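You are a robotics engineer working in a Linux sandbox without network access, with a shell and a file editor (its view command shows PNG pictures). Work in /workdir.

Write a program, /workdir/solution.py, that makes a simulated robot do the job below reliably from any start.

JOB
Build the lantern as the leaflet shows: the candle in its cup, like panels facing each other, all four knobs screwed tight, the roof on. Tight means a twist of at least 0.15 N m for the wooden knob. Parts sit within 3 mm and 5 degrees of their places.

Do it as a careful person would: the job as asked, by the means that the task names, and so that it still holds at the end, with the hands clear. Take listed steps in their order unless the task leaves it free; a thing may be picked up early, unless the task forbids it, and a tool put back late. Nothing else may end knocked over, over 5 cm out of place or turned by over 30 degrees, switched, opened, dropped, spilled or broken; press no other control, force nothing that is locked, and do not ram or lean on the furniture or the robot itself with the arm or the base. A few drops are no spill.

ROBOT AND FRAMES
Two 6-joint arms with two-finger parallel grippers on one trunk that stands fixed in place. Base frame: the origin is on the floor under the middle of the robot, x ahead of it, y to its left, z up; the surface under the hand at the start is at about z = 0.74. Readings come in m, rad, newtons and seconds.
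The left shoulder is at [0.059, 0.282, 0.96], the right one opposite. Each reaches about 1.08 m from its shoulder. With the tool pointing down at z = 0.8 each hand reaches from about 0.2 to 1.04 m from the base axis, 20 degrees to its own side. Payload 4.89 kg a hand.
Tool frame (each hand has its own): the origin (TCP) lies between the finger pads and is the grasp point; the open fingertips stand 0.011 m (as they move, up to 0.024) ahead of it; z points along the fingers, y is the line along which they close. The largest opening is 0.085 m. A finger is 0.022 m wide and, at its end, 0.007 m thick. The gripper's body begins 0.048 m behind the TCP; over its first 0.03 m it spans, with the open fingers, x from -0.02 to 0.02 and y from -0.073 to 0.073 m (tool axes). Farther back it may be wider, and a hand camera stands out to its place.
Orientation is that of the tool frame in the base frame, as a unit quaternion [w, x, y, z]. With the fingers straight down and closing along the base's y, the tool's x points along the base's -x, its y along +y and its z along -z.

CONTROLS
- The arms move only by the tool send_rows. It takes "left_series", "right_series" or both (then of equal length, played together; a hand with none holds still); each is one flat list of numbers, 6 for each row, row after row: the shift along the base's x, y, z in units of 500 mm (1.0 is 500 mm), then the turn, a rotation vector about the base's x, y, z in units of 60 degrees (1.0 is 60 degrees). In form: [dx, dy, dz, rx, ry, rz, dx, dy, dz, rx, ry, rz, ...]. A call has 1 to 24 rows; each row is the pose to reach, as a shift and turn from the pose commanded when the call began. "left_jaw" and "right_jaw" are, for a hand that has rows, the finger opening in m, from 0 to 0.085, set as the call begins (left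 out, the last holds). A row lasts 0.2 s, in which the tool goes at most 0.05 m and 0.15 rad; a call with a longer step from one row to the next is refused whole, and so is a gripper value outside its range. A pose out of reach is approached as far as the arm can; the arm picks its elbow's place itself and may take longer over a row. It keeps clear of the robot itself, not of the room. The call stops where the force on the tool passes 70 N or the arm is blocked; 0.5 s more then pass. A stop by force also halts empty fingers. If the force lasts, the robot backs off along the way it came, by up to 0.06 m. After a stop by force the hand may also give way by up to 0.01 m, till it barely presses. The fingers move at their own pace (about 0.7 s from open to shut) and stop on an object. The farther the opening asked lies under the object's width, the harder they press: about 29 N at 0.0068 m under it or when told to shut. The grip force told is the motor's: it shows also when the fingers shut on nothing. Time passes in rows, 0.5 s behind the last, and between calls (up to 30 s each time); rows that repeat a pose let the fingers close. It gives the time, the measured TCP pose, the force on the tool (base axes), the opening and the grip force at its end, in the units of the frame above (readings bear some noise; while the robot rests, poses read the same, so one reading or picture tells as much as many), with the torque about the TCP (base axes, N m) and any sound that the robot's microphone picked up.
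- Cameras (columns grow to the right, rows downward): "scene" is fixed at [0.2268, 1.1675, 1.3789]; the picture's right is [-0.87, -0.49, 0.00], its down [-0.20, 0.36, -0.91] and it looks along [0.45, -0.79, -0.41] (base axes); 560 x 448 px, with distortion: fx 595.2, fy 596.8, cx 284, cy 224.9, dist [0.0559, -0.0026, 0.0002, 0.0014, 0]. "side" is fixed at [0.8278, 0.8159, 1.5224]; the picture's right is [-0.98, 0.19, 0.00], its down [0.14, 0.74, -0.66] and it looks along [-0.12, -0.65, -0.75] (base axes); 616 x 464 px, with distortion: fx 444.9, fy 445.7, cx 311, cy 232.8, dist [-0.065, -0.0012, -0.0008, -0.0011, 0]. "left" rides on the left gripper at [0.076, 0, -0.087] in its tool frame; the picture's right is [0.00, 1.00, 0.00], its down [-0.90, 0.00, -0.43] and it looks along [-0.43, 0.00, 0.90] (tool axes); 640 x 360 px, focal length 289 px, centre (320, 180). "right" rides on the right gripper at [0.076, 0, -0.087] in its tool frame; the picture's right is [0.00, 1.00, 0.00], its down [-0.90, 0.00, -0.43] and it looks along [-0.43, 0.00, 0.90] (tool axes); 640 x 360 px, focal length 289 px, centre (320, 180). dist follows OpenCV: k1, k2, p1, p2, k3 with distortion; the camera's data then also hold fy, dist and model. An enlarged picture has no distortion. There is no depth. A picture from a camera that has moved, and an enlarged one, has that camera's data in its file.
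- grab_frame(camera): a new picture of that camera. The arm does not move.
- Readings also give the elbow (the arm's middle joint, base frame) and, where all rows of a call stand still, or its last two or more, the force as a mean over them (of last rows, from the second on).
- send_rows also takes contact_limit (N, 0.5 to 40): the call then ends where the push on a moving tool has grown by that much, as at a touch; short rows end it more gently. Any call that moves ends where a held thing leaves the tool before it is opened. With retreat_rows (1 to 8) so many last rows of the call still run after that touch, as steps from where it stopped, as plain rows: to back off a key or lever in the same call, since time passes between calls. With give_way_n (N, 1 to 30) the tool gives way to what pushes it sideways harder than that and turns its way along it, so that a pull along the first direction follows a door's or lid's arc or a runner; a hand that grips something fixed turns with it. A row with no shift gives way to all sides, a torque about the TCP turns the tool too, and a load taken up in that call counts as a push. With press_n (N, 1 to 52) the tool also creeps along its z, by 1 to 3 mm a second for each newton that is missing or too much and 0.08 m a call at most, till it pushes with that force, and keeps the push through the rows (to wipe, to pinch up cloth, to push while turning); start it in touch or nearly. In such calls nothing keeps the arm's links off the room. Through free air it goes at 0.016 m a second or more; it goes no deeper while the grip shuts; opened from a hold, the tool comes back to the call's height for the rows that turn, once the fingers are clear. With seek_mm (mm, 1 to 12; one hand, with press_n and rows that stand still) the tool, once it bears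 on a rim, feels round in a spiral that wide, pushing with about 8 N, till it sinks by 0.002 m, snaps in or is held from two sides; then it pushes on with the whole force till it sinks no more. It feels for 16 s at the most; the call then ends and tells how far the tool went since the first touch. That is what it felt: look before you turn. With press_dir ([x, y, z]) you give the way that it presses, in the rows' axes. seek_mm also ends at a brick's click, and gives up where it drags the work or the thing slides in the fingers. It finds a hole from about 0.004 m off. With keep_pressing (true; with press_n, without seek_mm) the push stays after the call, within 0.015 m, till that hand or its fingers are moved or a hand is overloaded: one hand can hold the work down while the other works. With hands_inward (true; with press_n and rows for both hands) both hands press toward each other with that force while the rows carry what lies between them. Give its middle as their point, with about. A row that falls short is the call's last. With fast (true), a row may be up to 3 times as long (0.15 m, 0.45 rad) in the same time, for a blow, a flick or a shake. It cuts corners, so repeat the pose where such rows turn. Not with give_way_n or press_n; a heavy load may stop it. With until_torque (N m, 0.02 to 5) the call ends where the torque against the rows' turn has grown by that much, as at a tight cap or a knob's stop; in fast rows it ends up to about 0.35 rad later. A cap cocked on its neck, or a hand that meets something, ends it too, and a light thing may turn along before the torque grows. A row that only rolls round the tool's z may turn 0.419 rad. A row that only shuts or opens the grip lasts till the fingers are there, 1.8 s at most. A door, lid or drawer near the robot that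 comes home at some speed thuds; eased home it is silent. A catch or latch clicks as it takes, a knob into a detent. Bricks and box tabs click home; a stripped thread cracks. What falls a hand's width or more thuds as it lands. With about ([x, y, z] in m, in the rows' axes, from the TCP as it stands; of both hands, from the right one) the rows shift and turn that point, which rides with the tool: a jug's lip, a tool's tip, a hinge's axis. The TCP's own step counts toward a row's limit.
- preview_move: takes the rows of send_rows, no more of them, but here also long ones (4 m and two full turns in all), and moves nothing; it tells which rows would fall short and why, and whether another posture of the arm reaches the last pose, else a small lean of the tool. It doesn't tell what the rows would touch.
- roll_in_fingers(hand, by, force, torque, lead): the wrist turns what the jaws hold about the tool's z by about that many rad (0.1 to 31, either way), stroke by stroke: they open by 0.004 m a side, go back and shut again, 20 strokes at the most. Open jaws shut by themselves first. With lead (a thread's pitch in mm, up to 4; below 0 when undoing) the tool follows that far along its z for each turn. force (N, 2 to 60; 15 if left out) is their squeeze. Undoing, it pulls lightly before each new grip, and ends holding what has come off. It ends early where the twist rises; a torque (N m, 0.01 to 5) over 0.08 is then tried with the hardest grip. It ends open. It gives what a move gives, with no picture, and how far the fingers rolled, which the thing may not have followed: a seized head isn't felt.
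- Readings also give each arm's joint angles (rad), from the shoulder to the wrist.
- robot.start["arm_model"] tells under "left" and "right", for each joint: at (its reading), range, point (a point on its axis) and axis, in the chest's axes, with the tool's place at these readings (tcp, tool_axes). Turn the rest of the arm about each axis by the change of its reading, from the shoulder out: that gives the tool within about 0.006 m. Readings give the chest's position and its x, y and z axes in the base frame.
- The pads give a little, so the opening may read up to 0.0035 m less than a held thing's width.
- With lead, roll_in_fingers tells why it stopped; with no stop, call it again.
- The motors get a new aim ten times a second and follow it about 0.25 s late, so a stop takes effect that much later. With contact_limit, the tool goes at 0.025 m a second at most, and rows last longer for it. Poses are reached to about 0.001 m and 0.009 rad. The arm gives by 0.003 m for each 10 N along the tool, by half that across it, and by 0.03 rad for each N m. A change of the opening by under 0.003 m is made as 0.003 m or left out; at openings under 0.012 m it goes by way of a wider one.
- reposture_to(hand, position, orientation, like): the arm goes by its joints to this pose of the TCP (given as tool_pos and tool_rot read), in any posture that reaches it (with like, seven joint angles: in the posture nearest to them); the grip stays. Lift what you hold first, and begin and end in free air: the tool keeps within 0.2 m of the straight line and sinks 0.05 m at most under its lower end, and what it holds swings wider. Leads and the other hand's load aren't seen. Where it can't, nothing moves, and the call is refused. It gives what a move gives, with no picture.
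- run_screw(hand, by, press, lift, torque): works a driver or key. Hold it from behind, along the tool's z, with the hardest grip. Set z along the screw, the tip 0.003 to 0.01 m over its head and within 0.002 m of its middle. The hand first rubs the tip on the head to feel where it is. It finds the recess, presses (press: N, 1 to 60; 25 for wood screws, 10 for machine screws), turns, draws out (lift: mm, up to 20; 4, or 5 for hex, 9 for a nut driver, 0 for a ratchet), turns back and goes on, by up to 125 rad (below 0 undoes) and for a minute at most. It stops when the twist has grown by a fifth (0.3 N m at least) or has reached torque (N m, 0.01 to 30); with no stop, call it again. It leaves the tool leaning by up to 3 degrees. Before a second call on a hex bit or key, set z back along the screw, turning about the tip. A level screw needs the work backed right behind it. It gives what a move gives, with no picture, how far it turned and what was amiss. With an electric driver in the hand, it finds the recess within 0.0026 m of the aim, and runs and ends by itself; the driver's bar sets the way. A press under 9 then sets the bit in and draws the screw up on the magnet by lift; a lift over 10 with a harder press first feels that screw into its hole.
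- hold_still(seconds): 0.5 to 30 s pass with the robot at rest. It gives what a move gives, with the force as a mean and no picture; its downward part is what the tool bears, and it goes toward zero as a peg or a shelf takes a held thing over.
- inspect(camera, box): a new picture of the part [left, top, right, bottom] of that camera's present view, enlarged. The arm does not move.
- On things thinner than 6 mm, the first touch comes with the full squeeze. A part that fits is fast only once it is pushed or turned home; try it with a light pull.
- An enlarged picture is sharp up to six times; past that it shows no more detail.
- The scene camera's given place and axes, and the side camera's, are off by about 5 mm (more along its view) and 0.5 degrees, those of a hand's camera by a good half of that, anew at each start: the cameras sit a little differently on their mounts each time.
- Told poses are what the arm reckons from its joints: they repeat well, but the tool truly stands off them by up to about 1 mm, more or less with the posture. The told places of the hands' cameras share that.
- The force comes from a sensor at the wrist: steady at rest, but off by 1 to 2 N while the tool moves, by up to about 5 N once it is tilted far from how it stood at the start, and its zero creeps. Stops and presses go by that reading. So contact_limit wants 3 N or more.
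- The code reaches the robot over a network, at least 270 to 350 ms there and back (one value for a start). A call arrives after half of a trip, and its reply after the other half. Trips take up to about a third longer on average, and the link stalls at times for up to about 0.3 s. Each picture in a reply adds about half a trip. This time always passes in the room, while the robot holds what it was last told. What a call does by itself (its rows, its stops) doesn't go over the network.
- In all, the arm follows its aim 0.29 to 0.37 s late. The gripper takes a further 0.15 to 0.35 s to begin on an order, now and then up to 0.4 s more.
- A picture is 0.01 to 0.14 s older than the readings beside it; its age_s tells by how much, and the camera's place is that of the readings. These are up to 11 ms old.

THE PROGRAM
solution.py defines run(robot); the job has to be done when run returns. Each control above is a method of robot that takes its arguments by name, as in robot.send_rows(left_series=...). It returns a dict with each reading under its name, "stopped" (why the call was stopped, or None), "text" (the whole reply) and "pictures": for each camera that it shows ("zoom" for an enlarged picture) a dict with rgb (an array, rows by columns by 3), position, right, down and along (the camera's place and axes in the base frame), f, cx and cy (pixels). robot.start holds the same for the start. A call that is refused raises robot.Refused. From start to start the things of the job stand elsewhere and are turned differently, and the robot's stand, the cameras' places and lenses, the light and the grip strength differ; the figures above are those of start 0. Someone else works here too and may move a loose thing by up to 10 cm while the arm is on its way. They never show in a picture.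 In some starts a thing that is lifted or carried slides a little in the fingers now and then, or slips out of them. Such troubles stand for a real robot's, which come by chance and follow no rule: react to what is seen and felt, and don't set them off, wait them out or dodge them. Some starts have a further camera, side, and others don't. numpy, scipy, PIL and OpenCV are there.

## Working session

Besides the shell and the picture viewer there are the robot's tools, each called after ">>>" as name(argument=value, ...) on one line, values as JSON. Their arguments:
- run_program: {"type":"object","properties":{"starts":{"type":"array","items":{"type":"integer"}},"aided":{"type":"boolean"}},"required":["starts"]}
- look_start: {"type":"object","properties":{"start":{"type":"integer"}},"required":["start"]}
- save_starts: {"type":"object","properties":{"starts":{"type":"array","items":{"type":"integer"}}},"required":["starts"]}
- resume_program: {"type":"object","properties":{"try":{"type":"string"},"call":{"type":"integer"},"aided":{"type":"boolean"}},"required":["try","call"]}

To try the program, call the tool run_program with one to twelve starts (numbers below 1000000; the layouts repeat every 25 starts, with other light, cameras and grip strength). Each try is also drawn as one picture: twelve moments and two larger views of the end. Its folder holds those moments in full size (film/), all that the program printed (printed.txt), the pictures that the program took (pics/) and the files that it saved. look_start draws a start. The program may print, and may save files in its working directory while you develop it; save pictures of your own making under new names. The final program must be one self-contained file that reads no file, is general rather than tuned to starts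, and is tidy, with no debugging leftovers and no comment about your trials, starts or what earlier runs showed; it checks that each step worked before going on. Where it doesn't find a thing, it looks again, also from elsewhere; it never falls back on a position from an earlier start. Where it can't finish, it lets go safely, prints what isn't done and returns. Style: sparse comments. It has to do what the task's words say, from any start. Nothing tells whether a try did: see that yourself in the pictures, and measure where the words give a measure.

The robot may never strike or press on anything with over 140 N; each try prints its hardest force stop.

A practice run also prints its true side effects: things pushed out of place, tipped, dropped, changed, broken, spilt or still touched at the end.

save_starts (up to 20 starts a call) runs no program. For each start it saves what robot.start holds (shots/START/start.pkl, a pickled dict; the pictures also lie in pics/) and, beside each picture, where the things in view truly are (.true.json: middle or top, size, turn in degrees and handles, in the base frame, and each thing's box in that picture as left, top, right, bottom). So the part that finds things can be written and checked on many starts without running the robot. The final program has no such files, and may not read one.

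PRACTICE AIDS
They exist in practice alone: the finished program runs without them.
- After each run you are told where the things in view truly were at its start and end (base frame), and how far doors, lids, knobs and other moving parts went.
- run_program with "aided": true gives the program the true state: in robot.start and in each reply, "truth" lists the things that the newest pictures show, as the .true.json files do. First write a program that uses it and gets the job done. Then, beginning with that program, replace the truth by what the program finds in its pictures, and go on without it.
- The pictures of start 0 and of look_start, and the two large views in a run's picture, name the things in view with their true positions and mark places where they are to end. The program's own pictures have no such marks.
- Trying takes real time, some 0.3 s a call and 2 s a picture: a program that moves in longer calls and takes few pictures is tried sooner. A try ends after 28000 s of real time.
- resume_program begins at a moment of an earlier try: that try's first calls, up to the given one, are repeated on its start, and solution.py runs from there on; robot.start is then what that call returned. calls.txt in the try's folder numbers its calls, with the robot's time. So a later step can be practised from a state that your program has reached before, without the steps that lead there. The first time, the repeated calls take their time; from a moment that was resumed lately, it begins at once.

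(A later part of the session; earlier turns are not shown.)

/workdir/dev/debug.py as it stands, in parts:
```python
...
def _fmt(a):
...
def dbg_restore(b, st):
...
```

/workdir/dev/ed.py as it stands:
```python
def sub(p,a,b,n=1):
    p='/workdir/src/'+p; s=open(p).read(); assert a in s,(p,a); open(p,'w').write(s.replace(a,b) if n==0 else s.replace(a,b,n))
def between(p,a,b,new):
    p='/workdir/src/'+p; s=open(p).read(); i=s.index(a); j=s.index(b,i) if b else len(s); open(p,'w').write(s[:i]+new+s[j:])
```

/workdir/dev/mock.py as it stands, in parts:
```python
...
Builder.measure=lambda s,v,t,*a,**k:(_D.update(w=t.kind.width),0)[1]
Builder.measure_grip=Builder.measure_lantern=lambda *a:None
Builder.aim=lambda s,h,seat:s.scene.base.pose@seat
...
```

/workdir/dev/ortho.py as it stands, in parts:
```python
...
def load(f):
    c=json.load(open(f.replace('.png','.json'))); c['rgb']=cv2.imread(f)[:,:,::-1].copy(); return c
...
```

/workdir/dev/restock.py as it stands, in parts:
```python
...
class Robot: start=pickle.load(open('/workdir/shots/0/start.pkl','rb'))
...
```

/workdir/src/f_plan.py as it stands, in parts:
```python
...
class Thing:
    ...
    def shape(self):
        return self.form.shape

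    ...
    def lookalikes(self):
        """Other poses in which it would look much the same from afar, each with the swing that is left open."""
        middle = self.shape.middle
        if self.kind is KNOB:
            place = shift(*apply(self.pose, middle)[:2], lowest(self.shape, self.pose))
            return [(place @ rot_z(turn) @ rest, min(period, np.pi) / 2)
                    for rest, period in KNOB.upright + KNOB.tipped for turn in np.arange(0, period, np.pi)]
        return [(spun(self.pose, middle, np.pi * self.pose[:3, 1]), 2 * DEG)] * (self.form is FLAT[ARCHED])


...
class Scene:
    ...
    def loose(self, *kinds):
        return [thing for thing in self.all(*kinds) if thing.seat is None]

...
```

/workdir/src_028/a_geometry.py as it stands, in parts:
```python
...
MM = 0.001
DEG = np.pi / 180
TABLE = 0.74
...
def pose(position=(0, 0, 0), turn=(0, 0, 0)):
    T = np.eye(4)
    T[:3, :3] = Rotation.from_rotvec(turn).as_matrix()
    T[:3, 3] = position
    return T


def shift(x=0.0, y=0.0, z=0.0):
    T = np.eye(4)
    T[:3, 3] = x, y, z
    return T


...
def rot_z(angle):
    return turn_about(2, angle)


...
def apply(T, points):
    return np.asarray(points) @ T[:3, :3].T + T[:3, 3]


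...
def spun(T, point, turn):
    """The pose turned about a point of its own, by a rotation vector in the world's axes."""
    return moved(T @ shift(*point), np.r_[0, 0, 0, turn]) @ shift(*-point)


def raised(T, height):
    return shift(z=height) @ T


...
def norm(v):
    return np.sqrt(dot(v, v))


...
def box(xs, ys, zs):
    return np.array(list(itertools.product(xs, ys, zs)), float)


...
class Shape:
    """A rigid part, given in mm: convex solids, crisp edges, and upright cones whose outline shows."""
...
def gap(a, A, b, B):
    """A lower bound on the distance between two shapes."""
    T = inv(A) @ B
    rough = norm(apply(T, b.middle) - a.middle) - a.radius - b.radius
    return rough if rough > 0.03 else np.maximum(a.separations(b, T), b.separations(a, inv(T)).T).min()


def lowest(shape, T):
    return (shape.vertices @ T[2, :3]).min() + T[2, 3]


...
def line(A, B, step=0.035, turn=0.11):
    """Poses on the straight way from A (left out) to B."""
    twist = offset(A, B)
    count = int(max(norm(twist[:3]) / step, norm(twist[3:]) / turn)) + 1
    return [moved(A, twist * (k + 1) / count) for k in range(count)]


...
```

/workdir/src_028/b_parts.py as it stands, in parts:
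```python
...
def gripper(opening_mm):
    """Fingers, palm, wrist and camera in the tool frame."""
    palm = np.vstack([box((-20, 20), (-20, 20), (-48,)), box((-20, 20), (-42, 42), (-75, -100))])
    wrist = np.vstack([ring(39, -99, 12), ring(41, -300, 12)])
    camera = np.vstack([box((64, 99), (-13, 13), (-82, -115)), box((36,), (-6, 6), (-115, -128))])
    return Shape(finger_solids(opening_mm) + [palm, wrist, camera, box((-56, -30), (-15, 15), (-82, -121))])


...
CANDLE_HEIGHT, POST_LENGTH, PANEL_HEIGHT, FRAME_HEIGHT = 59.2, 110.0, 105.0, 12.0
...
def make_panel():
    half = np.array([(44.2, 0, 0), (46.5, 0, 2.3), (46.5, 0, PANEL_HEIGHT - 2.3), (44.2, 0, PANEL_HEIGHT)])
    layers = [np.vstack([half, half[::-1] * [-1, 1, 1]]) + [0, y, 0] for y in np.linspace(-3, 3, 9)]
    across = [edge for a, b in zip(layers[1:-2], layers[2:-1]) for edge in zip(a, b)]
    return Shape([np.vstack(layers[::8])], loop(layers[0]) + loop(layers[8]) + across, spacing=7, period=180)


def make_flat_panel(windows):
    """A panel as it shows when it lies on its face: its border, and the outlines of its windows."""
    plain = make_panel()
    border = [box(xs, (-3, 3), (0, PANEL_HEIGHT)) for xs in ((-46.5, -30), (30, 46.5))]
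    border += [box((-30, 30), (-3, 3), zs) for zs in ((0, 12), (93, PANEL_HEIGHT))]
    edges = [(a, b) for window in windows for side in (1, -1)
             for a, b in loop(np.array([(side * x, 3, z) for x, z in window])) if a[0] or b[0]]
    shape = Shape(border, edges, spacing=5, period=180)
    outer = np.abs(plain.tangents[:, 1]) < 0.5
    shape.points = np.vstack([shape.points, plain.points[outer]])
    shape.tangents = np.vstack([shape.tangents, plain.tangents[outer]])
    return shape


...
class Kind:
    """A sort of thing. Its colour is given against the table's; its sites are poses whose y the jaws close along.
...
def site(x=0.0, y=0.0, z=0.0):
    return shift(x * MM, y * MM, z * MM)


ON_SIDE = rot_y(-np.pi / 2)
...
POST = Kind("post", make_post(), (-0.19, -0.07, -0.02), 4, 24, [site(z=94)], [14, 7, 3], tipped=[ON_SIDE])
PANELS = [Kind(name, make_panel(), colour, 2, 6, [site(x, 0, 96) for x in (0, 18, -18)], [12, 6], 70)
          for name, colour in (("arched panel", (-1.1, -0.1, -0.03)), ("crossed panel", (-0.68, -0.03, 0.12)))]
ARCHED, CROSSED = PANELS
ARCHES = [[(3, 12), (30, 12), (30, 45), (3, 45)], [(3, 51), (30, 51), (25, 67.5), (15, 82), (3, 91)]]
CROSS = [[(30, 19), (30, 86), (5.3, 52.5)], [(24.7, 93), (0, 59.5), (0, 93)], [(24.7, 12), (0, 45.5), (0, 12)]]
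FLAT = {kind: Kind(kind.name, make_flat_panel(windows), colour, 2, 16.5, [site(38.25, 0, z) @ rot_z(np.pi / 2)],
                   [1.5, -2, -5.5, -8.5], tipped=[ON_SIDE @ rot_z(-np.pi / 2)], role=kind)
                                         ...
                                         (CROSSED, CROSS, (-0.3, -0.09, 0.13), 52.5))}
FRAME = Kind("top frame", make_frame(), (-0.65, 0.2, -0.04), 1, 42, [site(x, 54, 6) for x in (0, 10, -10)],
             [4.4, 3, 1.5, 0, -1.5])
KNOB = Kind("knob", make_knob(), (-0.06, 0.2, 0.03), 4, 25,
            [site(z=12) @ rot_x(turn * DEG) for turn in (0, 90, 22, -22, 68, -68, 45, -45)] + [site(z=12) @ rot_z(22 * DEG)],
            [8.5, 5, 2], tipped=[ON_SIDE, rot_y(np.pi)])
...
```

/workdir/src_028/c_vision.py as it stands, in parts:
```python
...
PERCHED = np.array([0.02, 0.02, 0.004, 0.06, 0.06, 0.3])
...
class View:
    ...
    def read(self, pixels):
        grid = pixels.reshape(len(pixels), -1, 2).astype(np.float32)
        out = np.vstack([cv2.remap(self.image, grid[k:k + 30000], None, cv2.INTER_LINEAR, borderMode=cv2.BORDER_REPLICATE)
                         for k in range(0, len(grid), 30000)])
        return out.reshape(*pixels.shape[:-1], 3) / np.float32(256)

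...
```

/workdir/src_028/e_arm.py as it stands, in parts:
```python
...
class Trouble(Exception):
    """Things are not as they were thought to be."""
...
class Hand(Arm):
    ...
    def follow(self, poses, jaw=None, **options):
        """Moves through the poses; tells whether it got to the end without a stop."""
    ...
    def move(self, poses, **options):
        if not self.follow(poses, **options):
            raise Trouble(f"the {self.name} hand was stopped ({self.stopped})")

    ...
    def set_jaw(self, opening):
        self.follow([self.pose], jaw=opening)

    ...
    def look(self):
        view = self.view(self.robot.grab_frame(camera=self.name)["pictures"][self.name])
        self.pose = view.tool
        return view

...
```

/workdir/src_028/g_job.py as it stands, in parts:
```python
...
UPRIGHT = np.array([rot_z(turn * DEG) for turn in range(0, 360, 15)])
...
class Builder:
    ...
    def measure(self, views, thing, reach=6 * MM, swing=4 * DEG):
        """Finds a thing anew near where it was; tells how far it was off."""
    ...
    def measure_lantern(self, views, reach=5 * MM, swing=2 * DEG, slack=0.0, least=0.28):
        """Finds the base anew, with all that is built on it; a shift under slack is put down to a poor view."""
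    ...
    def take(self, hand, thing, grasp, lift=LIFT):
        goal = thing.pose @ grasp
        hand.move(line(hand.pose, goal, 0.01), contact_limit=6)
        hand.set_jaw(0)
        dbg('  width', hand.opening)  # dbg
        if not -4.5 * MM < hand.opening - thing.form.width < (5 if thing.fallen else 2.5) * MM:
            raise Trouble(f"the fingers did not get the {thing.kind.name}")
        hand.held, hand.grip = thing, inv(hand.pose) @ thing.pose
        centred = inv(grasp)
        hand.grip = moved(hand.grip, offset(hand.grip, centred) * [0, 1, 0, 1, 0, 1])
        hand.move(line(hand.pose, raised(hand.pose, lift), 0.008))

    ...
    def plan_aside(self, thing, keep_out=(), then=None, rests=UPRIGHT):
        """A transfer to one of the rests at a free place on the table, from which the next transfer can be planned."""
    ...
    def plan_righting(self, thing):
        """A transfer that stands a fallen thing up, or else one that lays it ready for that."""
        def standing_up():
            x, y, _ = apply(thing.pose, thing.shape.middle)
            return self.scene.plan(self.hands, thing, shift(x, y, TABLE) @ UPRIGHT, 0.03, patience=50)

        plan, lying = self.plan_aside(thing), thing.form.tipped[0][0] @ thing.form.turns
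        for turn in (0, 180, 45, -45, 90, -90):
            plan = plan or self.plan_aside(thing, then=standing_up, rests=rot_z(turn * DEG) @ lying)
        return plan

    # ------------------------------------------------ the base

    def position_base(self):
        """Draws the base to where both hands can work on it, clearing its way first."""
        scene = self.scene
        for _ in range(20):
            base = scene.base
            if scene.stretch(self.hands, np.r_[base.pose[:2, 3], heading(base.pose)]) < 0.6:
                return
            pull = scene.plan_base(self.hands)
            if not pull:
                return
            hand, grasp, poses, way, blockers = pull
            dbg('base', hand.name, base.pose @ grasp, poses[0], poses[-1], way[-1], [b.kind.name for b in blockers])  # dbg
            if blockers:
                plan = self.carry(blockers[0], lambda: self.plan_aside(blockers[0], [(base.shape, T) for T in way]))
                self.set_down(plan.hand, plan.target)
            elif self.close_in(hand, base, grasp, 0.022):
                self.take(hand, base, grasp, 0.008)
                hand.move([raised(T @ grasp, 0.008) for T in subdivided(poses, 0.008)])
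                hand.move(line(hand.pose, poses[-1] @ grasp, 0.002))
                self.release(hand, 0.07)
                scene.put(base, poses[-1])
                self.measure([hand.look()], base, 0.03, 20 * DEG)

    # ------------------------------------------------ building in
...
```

View /tmp/m.png

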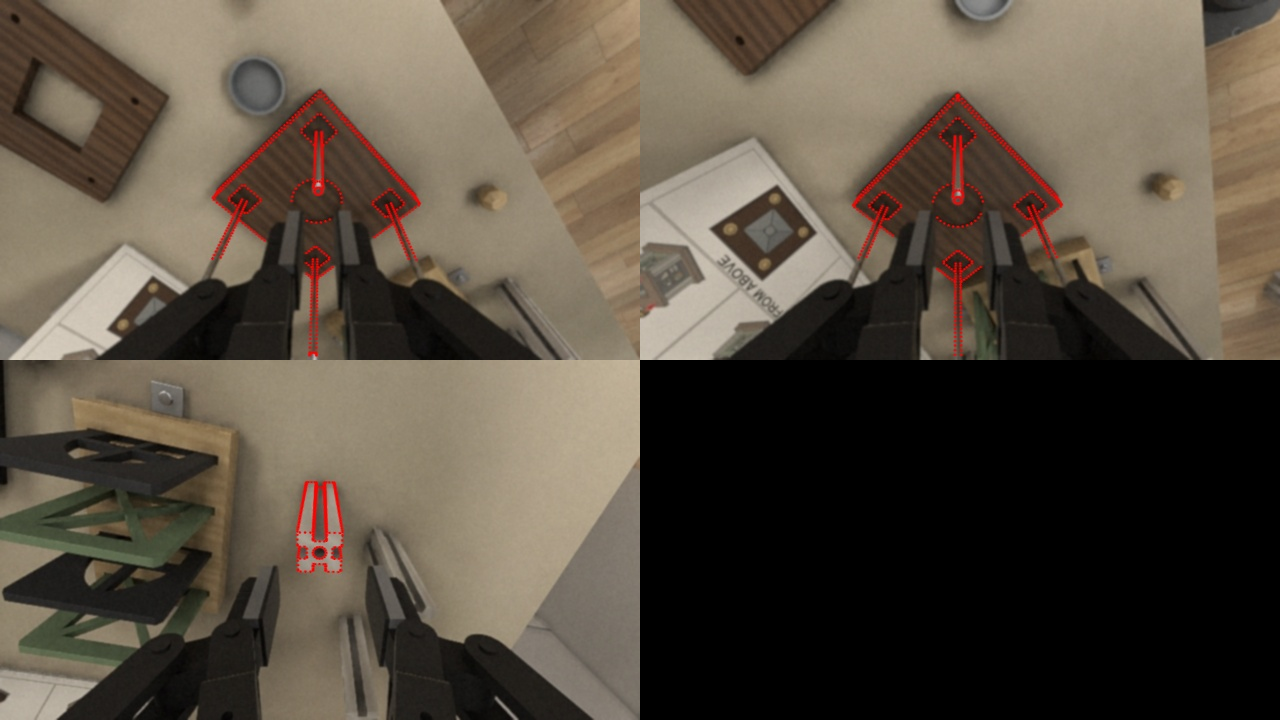

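```bash
cd /workdir; python3 - <<'EOF'
exec(open('dev/ed.py').read())
b='b_parts.py'; g='g_job.py'; f='f_plan.py'
sub(b,'''def make_flat_panel(windows):
    """A panel as it shows when it lies on its face: its border, and the outlines of its windows."""
    plain = make_panel()
    border = [box(xs, (-3, 3), (0, PANEL_HEIGHT)) for xs in ((-46.5, -30), (30, 46.5))]
    border += [box((-30, 30), (-3, 3), zs) for zs in ((0, 12), (93, PANEL_HEIGHT))]
''','''def make_flat_panel(windows, bars):
    """A panel as it shows when it lies on its face: its border and bars, and the outlines of its windows."""
    plain = make_panel()
    solids = [box(xs, (-3, 3), (0, PANEL_HEIGHT)) for xs in ((-46.5, -30), (30, 46.5))]
    solids += [box((-30, 30), (-3, 3), zs) for zs in ((0, 12), (93, PANEL_HEIGHT))]
    solids += [[(x, y, z) for x, z in bar for y in (-3, 3)] for bar in bars]
''')
sub(b,"shape = Shape(border, edges, spacing=5, period=180)","shape = Shape(solids, edges, spacing=5, period=180)")
between(b,"FLAT = {kind:","FRAME = Kind(",'''MULLIONS = [[(-2.8, 12), (2.8, 12), (2.8, 93), (-2.8, 93)], [(-30, 45), (30, 45), (30, 51), (-30, 51)]]
DIAGONALS = [[(30 * side, 86), (25 * side, 93), (-30 * side, 19), (-25 * side, 12)] for side in (1, -1)]
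FLAT = {kind: Kind(kind.name, make_flat_panel(*pattern), colour, 2, 16.5, [site(38.25, 0, z) @ rot_z(np.pi / 2)],
                   [1.5, -2, -5.5, -8.5], tipped=[ON_SIDE @ rot_z(-np.pi / 2)], role=kind)
        for kind, pattern, colour, z in ((ARCHED, (ARCHES, MULLIONS), (-0.8, -0.15, -0.03), 29),
                                         (CROSSED, (CROSS, DIAGONALS), (-0.3, -0.09, 0.13), 52.5))}
''')
sub(f,'''        return [(spun(self.pose, middle, np.pi * self.pose[:3, 1]), 2 * DEG)] * (self.form is FLAT[ARCHED])
''','''        return [(self.end_for_end(), 2 * DEG)] * (self.form is FLAT[ARCHED])

    def end_for_end(self):
        return spun(self.pose, self.shape.middle, np.pi * self.pose[:3, 1])
''')
sub(f,'''        middle = self.shape.middle
        if self.kind is KNOB:
            place = shift(*apply(self.pose, middle)[:2], lowest(self.shape, self.pose))
''','''        if self.kind is KNOB:
            place = shift(*apply(self.pose, self.shape.middle)[:2], lowest(self.shape, self.pose))
''')
between(g,"        plan, lying = self.plan_aside(thing), thing","    # ------------------------------------------------ the base",'''        lying = thing.form.tipped[0][0] @ thing.form.turns
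        ways = [(None, UPRIGHT)] + [(standing_up, rot_z(turn * DEG) @ lying) for turn in (0, 180, 45, -45, 90, -90)]
        poses = [thing.pose] + [thing.end_for_end()] * (thing.form in (POST, FLAT[CROSSED]))
        for (then, rests), thing.pose in itertools.product(ways, poses):
            plan = self.plan_aside(thing, then=then, rests=rests)
            if plan:
                return plan
        return None

''')
sub(g,'''        hand.move(line(hand.pose, goal, 0.01), contact_limit=6)
        hand.set_jaw(0)
''','''        hand.follow(line(hand.pose, goal, 0.01), contact_limit=6)
        if norm(hand.pose[:3, 3] - goal[:3, 3]) > 5 * MM:
            raise Trouble(f"the fingers met something on their way to the {thing.kind.name}")
        hand.set_jaw(0)
''')
sub(g,'''                self.measure([hand.look()], base, 0.03, 20 * DEG)
''','''                self.measure_lantern([hand.look()], 0.03, 20 * DEG, least=0.25)
''')
EOF
grep -n "self.measure(" src/*.py; cat > /tmp/t68.py <<'EOF'
exec(open('/workdir/dev/restock.py').read().split("if __name__")[0])
b=Builder(Robot()); dbg_restore(b,pickle.load(open('/workdir/runs/029_start68/state0310.pkl','rb')))
t=[t for t in b.scene.loose(CROSSED) if t.fallen][0]; t.form=FLAT[CROSSED]; t.spread=PERCHED
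t0=time.time(); p=b.plan_righting(t); print(_fmt(t.pose),p and (_fmt(t.pose@p.grasp),p.opening,p.cost,_fmt(p.target@p.grasp)),time.time()-t0)
b=Builder(Robot()); dbg_restore(b,pickle.load(open('/workdir/runs/029_start73/state0159.pkl','rb')))
t=[t for t in b.scene.loose(POST) if t.fallen][0]
t0=time.time(); p=b.plan_righting(t); print(_fmt(t.pose),p and (_fmt(t.pose@p.grasp),p.opening,p.cost,_fmt(p.target@p.grasp)),time.time()-t0)
EOF
python3 /tmp/t68.py; (ONLY=arched N=4 python3 dev/mockfall.py 3 7 11 16 > /tmp/f1.txt &); ONLY=crossed N=4 python3 dev/mockfall.py 3 7 11 16 > /tmp/f2.txt; sleep 30; cat /tmp/f1.txt /tmp/f2.txt
```

```text
src/g_job.py:248:        return self.measure([view], thing, swing=swing) < 4 * MM
(714.2 244.5 770.5|-5.1 t105.2) None 80.15711283683777
(716.5 116.0 752.1|-153.7 t90.0) ('(640.3 193.8 767.0|134.5 t45.0)', 0.04, np.float64(2.9639414595033418), '(704.9 -225.0 848.9|-180.0 t45.0)') 0.7078063488006592Traceback (most recent call last):
  File "/workdir/dev/mockfall.py", line 13, in <module>
    b.position_base()
    ~~~~~~~~~~~~~~~^^
  File "/workdir/src/g_job.py", line 351, in position_base
    self.measure_lantern([hand.look()], 0.03, 20 * DEG, least=0.25)
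    ~~~~~~~~~~~~~~~~~~~~^^^^^^^^^^^^^^^^^^^^^^^^^^^^^^^^^^^^^^^^^^^
TypeError: <lambda>() got an unexpected keyword argument 'least'
Traceback (most recent call last):
  File "/workdir/dev/mockfall.py", line 13, in <module>
    b.position_base()
    ~~~~~~~~~~~~~~~^^
  File "/workdir/src/g_job.py", line 351, in position_base
    self.measure_lantern([hand.look()], 0.03, 20 * DEG, least=0.25)
    ~~~~~~~~~~~~~~~~~~~~^^^^^^^^^^^^^^^^^^^^^^^^^^^^^^^^^^^^^^^^^^^
TypeError: <lambda>() got an unexpected keyword argument 'least'
```

```bash
cd /workdir; sed -i 's/Builder.measure_grip=Builder.measure_lantern=lambda \*a:None/Builder.measure_grip=Builder.measure_lantern=lambda *a,**k:None/' dev/mock.py; cat > /tmp/t68b.py <<'EOF'
exec(open('/workdir/dev/restock.py').read().split("if __name__")[0])
for kind in PANELS:
  F=FLAT[kind]; T=shift(0.7,0.2,TABLE)@F.tipped[0][0]
  for tilt in (0,15,30,37.5,45,52.5):
    row=[]
    for g,c in zip(F.grasps,F.costs):
        P=T@g
        if abs(np.arccos(-P[2,2])/DEG-tilt)<1 and g[0,3]>0 and (P[0,2]<=1e-6) and P[1,1]*1>0:
            o=[min(gap(gripper(w),raised(P,h),F.shape,T) for h in (0,0.004,0.008,0.012))*1000 for w in (32,26)]
            row.append('b%d low%.1f own %.1f %.1f'%(round(c/0.3),(lowest(gripper(26),P)-TABLE)*1000,*o))
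    print(kind.name,tilt,*sorted(row),sep=' | ')
EOF
python3 /tmp/t68b.py
```

```text
arched panel | 0 | b0 low2.0 own 5.0 4.7 | b1 low5.5 own 5.0 4.7 | b2 low9.0 own 5.0 4.7 | b3 low12.0 own 6.5 6.0
arched panel | 15 | b0 low-0.8 own 4.6 4.6 | b1 low2.5 own 4.6 4.6 | b2 low5.9 own 4.6 4.6 | b3 low8.8 own 4.6 4.6
arched panel | 30 | b0 low-3.4 own 2.2 2.2 | b1 low-0.4 own 2.2 2.2 | b2 low2.7 own 2.2 2.2 | b3 low5.3 own 2.2 2.2
arched panel | 37.5 | b0 low-4.5 own 0.7 0.7 | b1 low-1.7 own 0.7 0.7 | b2 low1.0 own 0.7 0.7 | b3 low3.4 own 0.7 0.7
arched panel | 45 | b0 low-5.5 own -1.1 -1.1 | b1 low-3.0 own -1.1 -1.1 | b2 low-0.6 own -1.1 -1.1 | b3 low1.6 own -1.1 -1.1
arched panel | 52.5 | b0 low-6.4 own -3.0 -3.0 | b1 low-4.2 own -3.0 -3.0 | b2 low-2.1 own -3.0 -3.0 | b3 low-0.3 own -3.0 -3.0
crossed panel | 0 | b0 low2.0 own 1.6 2.0 | b1 low5.5 own 1.6 4.0 | b2 low9.0 own 3.5 4.0 | b3 low12.0 own 6.5 6.0
crossed panel | 15 | b0 low-0.8 own -3.9 -1.4 | b1 low2.5 own -3.0 -2.0 | b2 low5.9 own 0.4 -0.1 | b3 low8.8 own 3.3 2.8
crossed panel | 30 | b0 low-3.4 own -8.6 -6.0 | b1 low-0.4 own -5.9 -6.4 | b2 low2.7 own -2.9 -3.3 | b3 low5.3 own -0.3 -0.7
crossed panel | 37.5 | b0 low-4.5 own -10.1 -7.9 | b1 low-1.7 own -7.3 -7.7 | b2 low1.0 own -4.6 -5.0 | b3 low3.4 own -2.2 -2.6
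crossed panel | 45 | b0 low-5.5 own -11.1 -9.5 | b1 low-3.0 own -8.7 -9.0 | b2 low-0.6 own -6.2 -6.6 | b3 low1.6 own -4.1 -4.4
crossed panel | 52.5 | b0 low-6.4 own -12.0 -10.7 | b1 low-4.2 own -9.9 -10.2 | b2 low-2.1 own -7.8 -8.1 | b3 low-0.3 own -6.0 -6.3
```

```bash
cd /workdir; python3 - <<'EOF'
exec(open('dev/ed.py').read())
b='b_parts.py'
between(b,"FLAT = {kind:","FRAME = Kind(",'''FLAT = {kind: Kind(kind.name, make_flat_panel(*pattern), colour, 2, 16.5, [site(38.25, 0, z) @ rot_z(np.pi / 2) for z in zs],
                   [1.5, -2, -5.5, -8.5], tipped=[ON_SIDE @ rot_z(-np.pi / 2)], role=kind)
        for kind, pattern, colour, zs in ((ARCHED, (ARCHES, MULLIONS), (-0.8, -0.15, -0.03), (23.5, 29)),
                                          (CROSSED, (CROSS, DIAGONALS), (-0.3, -0.09, 0.13), (40, 52.5)))}
''')
EOF
sed -i 's/if abs(np.arccos/if c%0.3<0.05 or c%0.3>0.29:\n          if abs(np.arccos/; s/and (P\[0,2\]<=1e-6)/and (P[0,2]>=-1e-6)/' /tmp/t68b.py; python3 /tmp/t68b.py; python3 /tmp/t68.py; (ONLY=arched N=4 python3 dev/mockfall.py 3 7 11 16 > /tmp/f1.txt &); ONLY=crossed N=4 timeout 500 python3 dev/mockfall.py 3 7 11 16 > /tmp/f2.txt; sleep 30; cat /tmp/f1.txt /tmp/f2.txt
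```

```text
arched panel | 0 | b0 low2.0 own 0.5 0.5 | b1 low5.5 own 0.5 0.5 | b2 low9.0 own 3.5 3.0 | b3 low12.0 own 6.5 6.0
arched panel | 15 | b0 low-0.8 own 0.7 0.6 | b1 low2.5 own 3.1 2.5 | b2 low5.9 own 6.6 4.7 | b3 low8.8 own 7.7 4.7
arched panel | 30 | b0 low-3.4 own 2.6 2.1 | b1 low-0.4 own 6.0 4.7 | b2 low2.7 own 6.0 4.7 | b3 low5.3 own 6.1 4.7
arched panel | 37.5 | b0 low-4.5 own 4.1 3.6 | b1 low-1.7 own 4.2 4.2 | b2 low1.0 own 4.2 4.2 | b3 low3.4 own 4.2 4.2
arched panel | 45 | b0 low-5.5 own 2.1 2.1 | b1 low-3.0 own 2.1 2.1 | b2 low-0.6 own 2.1 2.1 | b3 low1.6 own 2.1 2.1
arched panel | 52.5 | b0 low-11.7 own -0.3 -0.3 | b1 low-9.5 own -0.3 -0.3 | b2 low-7.4 own -0.3 -0.3 | b3 low-5.6 own -0.3 -0.3
crossed panel | 0 | b0 low2.0 own -3.5 -3.5 | b1 low5.5 own -0.0 -0.5 | b2 low9.0 own 3.5 3.0 | b3 low12.0 own 6.5 6.0
crossed panel | 15 | b0 low-0.8 own -5.7 -3.4 | b1 low2.5 own -3.0 -2.9 | b2 low5.9 own 0.4 -0.1 | b3 low8.8 own 3.3 2.8
crossed panel | 30 | b0 low-3.4 own -5.2 -2.9 | b1 low-0.4 own -4.1 -1.8 | b2 low2.7 own -2.9 -0.8 | b3 low5.3 own -0.3 -0.7
crossed panel | 37.5 | b0 low-4.5 own -4.7 -3.9 | b1 low-1.7 own -4.3 -1.7 | b2 low1.0 own -4.6 -3.0 | b3 low3.4 own -2.2 -2.6
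crossed panel | 45 | b0 low-5.5 own -4.8 -5.1 | b1 low-3.0 own -6.1 -3.5 | b2 low-0.6 own -6.2 -5.0 | b3 low1.6 own -4.1 -4.4
crossed panel | 52.5 | b0 low-11.7 own -6.0 -6.3 | b1 low-9.5 own -7.5 -4.9 | b2 low-7.4 own -7.8 -6.6 | b3 low-5.6 own -6.0 -6.3
(714.2 244.5 770.5|-5.1 t105.2) None 146.7868983745575
(716.5 116.0 752.1|-153.7 t90.0) ('(640.3 193.8 767.0|134.5 t45.0)', 0.04, np.float64(2.9639414595033418), '(704.9 -225.0 848.9|-180.0 t45.0)') 0.7369673252105713
Still running in the background as job /tmp/bash_jobs.1000/9d784dd597c0 (pid 9066).
```

```bash
cd /workdir; kill -- -$(cat /tmp/bash_jobs.1000/9d784dd597c0/pid); pkill -f mockfall; cat /tmp/f1.txt; grep -h -A7 -E "measure (crossed|arched) panel .* t(7|8|9|10)[0-9]\.[0-9]\)" runs/02[0-7]_start*/log.txt | grep -E "measure|^#[0-9]* [LR] |width" | cut -c1-140 | head -60; ls runs/004_start0/pics | head -50
```

```text
3 arched panel 0 (668.1 147.8 743.0|-49.1 t90.0) dir -139 room 9 reach 0.67 ok moves 2 cpu 1
3 arched panel 0 (704.6 157.1 743.0|-118.6 t90.0) dir 151 room 0 reach 0.70 ok moves 2 cpu 1
3 arched panel 0 (606.2 211.6 743.0|53.7 t90.0) dir -36 room 13 reach 0.58 ok moves 2 cpu 1
3 arched panel 0 (596.2 150.7 743.0|61.8 t90.0) dir -28 room 2 reach 0.60 ok moves 2 cpu 1
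7 arched panel 0 (672.4 116.0 743.0|-108.8 t90.0) dir 161 room 15 reach 0.68 ok moves 2 cpu 1
7 arched panel 0 (603.7 69.0 743.0|138.6 t90.0) dir 49 room 9 reach 0.65 ok moves 2 cpu 1
7 arched panel 0 (659.3 167.8 743.0|-7.0 t90.0) dir -97 room 4 reach 0.65 ok moves 2 cpu 1
7 arched panel 0 (802.3 296.1 743.0|-4.9 t90.0) dir -95 room 16 reach 0.75 ok moves 2 cpu 1
11 arched panel 0 (675.2 314.6 743.0|-6.6 t90.0) dir -97 room 6 reach 0.62 ok moves 2 cpu 1
11 arched panel 0 (699.9 159.9 743.0|-85.6 t90.0) dir -176 room 4 reach 0.69 ok moves 2 cpu 1
11 arched panel 0 (833.8 -76.1 743.0|-11.5 t90.0) dir -102 room 1 reach 0.85 ok moves 2 cpu 1
11 arched panel 0 (678.3 176.1 743.0|-65.4 t90.0) dir -155 room 22 reach 0.66 ok moves 2 cpu 1
16 arched panel 0 (666.8 258.3 743.0|25.1 t90.0) dir -65 room 21 reach 0.63 ok moves 2 cpu 1
16 arched panel 0 (944.3 143.6 743.0|-94.8 t90.0) dir 175 room 37 reach 0.93 ok moves 2 cpu 1
16 arched panel 0 (687.8 154.3 743.0|160.7 t90.0) dir 71 room 8 reach 0.68 ok moves 2 cpu 1
16 arched panel 0 (884.6 176.9 743.0|-76.3 t90.0) dir -166 room 22 reach 0.86 ok moves 2 cpu 1
#279   measure crossed panel (674.3 284.8 743.1|-119.4 t90.0) <0.29 0.85 0.02|0.00 -0.02 0.47> q 0.44 n 171
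#280 L (634.7 351.8 769.5|150.9 t30.2) w32.0 F[1.2, -1.5, 2.1] T[0.22, 0.28, 0.07] rows 3 {'contact_limit': 6} (634.3 351.2 768.9|150.6 t30.
#281 L (634.6 351.8 769.3|151.0 t30.2) w15.2 F[1.0, -1.3, 1.9] T[0.2, 0.26, 0.06] rows 1 {'left_jaw': 0.0} (634.7 351.8 769.5|150.9 t30.2)
#281   width 0.0152
#282 L (634.4 351.7 794.3|151.0 t30.1) w15.2 F[0.7, -1.6, 1.1] T[0.22, 0.22, 0.06] rows 4 {} (634.6 351.8 794.3|151.0 t30.2)
#279   measure crossed panel (674.5 285.1 743.1|-119.3 t90.0) <0.34 1.03 0.15|0.00 -0.01 0.43> q 0.44 n 171
#280 L (633.9 351.9 770.6|150.2 t30.0) w32.5 F[2.0, -2.3, 5.0] T[0.21, 0.34, 0.11] rows 3 {'contact_limit': 6} (634.4 351.5 769.0|150.7 t30.
#281 L (633.9 352.0 769.7|150.4 t30.0) w15.2 F[1.2, -1.8, 1.8] T[0.27, 0.29, 0.09] rows 1 {'left_jaw': 0.0} (633.9 351.9 770.6|150.2 t30.0)
#281   width 0.0152
#282 L (633.7 352.0 794.5|150.4 t30.0) w15.2 F[1.3, -1.4, 1.1] T[0.18, 0.27, 0.03] rows 4 {} (633.9 352.0 794.7|150.4 t30.0)
#283 L (648.8 357.9 920.9|165.2 t16.2) w15.2 F[0.6, 0.2, 0.2] T[-0.03, 0.08, 0.0] rows 22 {} (648.4 358.2 920.9|165.3 t15.9)
#284 L (677.2 383.9 934.1|-179.4 t36.6) w15.2 F[-1.2, 1.3, -0.7] T[-0.17, -0.13, 0.15] rows 22 {} (677.2 383.5 934.2|-179.6 t36.6)
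#285 L (690.9 433.9 866.7|-165.1 t119.8) w15.2 F[-0.7, 1.5, 0.1] T[-0.12, -0.14, 0.25] rows 22 {} (690.8 433.8 866.3|-165.0 t119.9)
#395   measure crossed panel (1014.1 342.7 743.3|-28.8 t90.0) <-1.66 0.43 0.40|-0.00 -0.01 1.33> q 0.43 n 122
#396 L (948.9 301.4 769.5|61.2 t29.9) w32.9 F[0.7, -2.5, 1.0] T[0.29, 0.04, 0.13] rows 3 {'contact_limit': 6} (948.1 302.1 769.1|61.2 t30.0)
#397 L (948.9 301.6 769.4|61.2 t29.9) w15.2 F[0.7, -2.4, 1.5] T[0.25, 0.05, 0.12] rows 1 {'left_jaw': 0.0} (948.9 301.4 769.5|61.2 t29.9)
#397   width 0.0152
#398 L (948.6 301.5 794.7|61.2 t29.9) w15.2 F[1.5, -2.6, -0.5] T[0.38, 0.1, 0.17] rows 4 {} (948.9 301.6 794.4|61.2 t29.9)
#399 L (936.0 328.6 933.9|89.0 t31.4) w15.2 F[1.3, -3.3, 0.8] T[0.39, 0.13, 0.22] rows 22 {} (935.6 328.2 934.2|88.9 t31.4)
#400 L (889.6 363.5 936.3|124.4 t39.2) w15.2 F[1.6, -3.6, 0.9] T[0.38, 0.14, 0.32] rows 22 {} (889.9 363.6 936.6|124.6 t39.0)
#401 L (848.4 384.3 955.5|154.0 t50.4) w15.2 F[2.7, -3.6, 1.2] T[0.29, 0.25, 0.42] rows 22 {} (848.6 384.3 954.9|154.0 t50.5)
#335   measure crossed panel (870.8 36.3 750.4|-119.4 t78.7) <-0.36 -0.07 -0.16|-1.11 0.15 -0.05> q 0.40 n 158
#336 L (843.6 101.6 778.0|152.4 t14.3) w32.4 F[1.1, 1.4, 0.6] T[-0.18, 0.18, -0.07] rows 6 {'contact_limit': 6} (843.2 101.1 776.9|152.3 t14
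#337 L (843.6 101.7 777.7|152.4 t14.3) w15.1 F[1.3, 1.6, 1.1] T[-0.18, 0.21, -0.07] rows 1 {'left_jaw': 0.0} (843.6 101.6 778.0|152.4 t14.3)
#337   width 0.0151
#338 L (843.4 101.6 802.6|152.4 t14.3) w15.1 F[1.0, 1.5, 0.1] T[-0.19, 0.14, -0.09] rows 4 {} (843.6 101.7 802.7|152.4 t14.3)
#339 L (871.3 219.8 942.0|179.5 t31.1) w15.1 F[1.3, 1.3, 2.1] T[0.01, 0.16, -0.11] rows 22 {} (871.1 219.4 942.0|-180.0 t30.9)
#340 L (807.9 395.8 959.3|-139.6 t51.4) w15.1 F[1.5, 0.9, 3.2] T[0.33, 0.11, -0.19] rows 22 {} (807.9 396.5 959.2|-139.8 t51.2)
#341 L (817.0 442.4 831.0|-89.8 t113.0) w15.1 F[1.1, 1.3, 3.2] T[0.36, 0.05, -0.21] rows 19 {} (816.8 442.1 831.3|-90.0 t112.6)
000_left.json
000_left.png
000_right.json
000_right.png
000_scene.json
000_scene.png
000_side.json
000_side.png
002_left.json
002_left.png
004_zoom.json
004_zoom.png
005_left.json
005_left.png
008_zoom.json
008_zoom.png
009_left.json
009_left.png
012_zoom.json
012_zoom.png
013_left.json
013_left.png
015_zoom.json
015_zoom.png
017_left.json
017_left.png
020_zoom.json
020_zoom.png
023_zoom.json
023_zoom.png
027_zoom.json
027_zoom.png
028_zoom.json
028_zoom.png
029_zoom.json
029_zoom.png
030_zoom.json
030_zoom.png
033_zoom.json
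033_zoom.png
034_zoom.json
034_zoom.png
035_zoom.json
035_zoom.png
036_zoom.json
036_zoom.png
038_zoom.json
038_zoom.png
039_zoom.json
039_zoom.png
```

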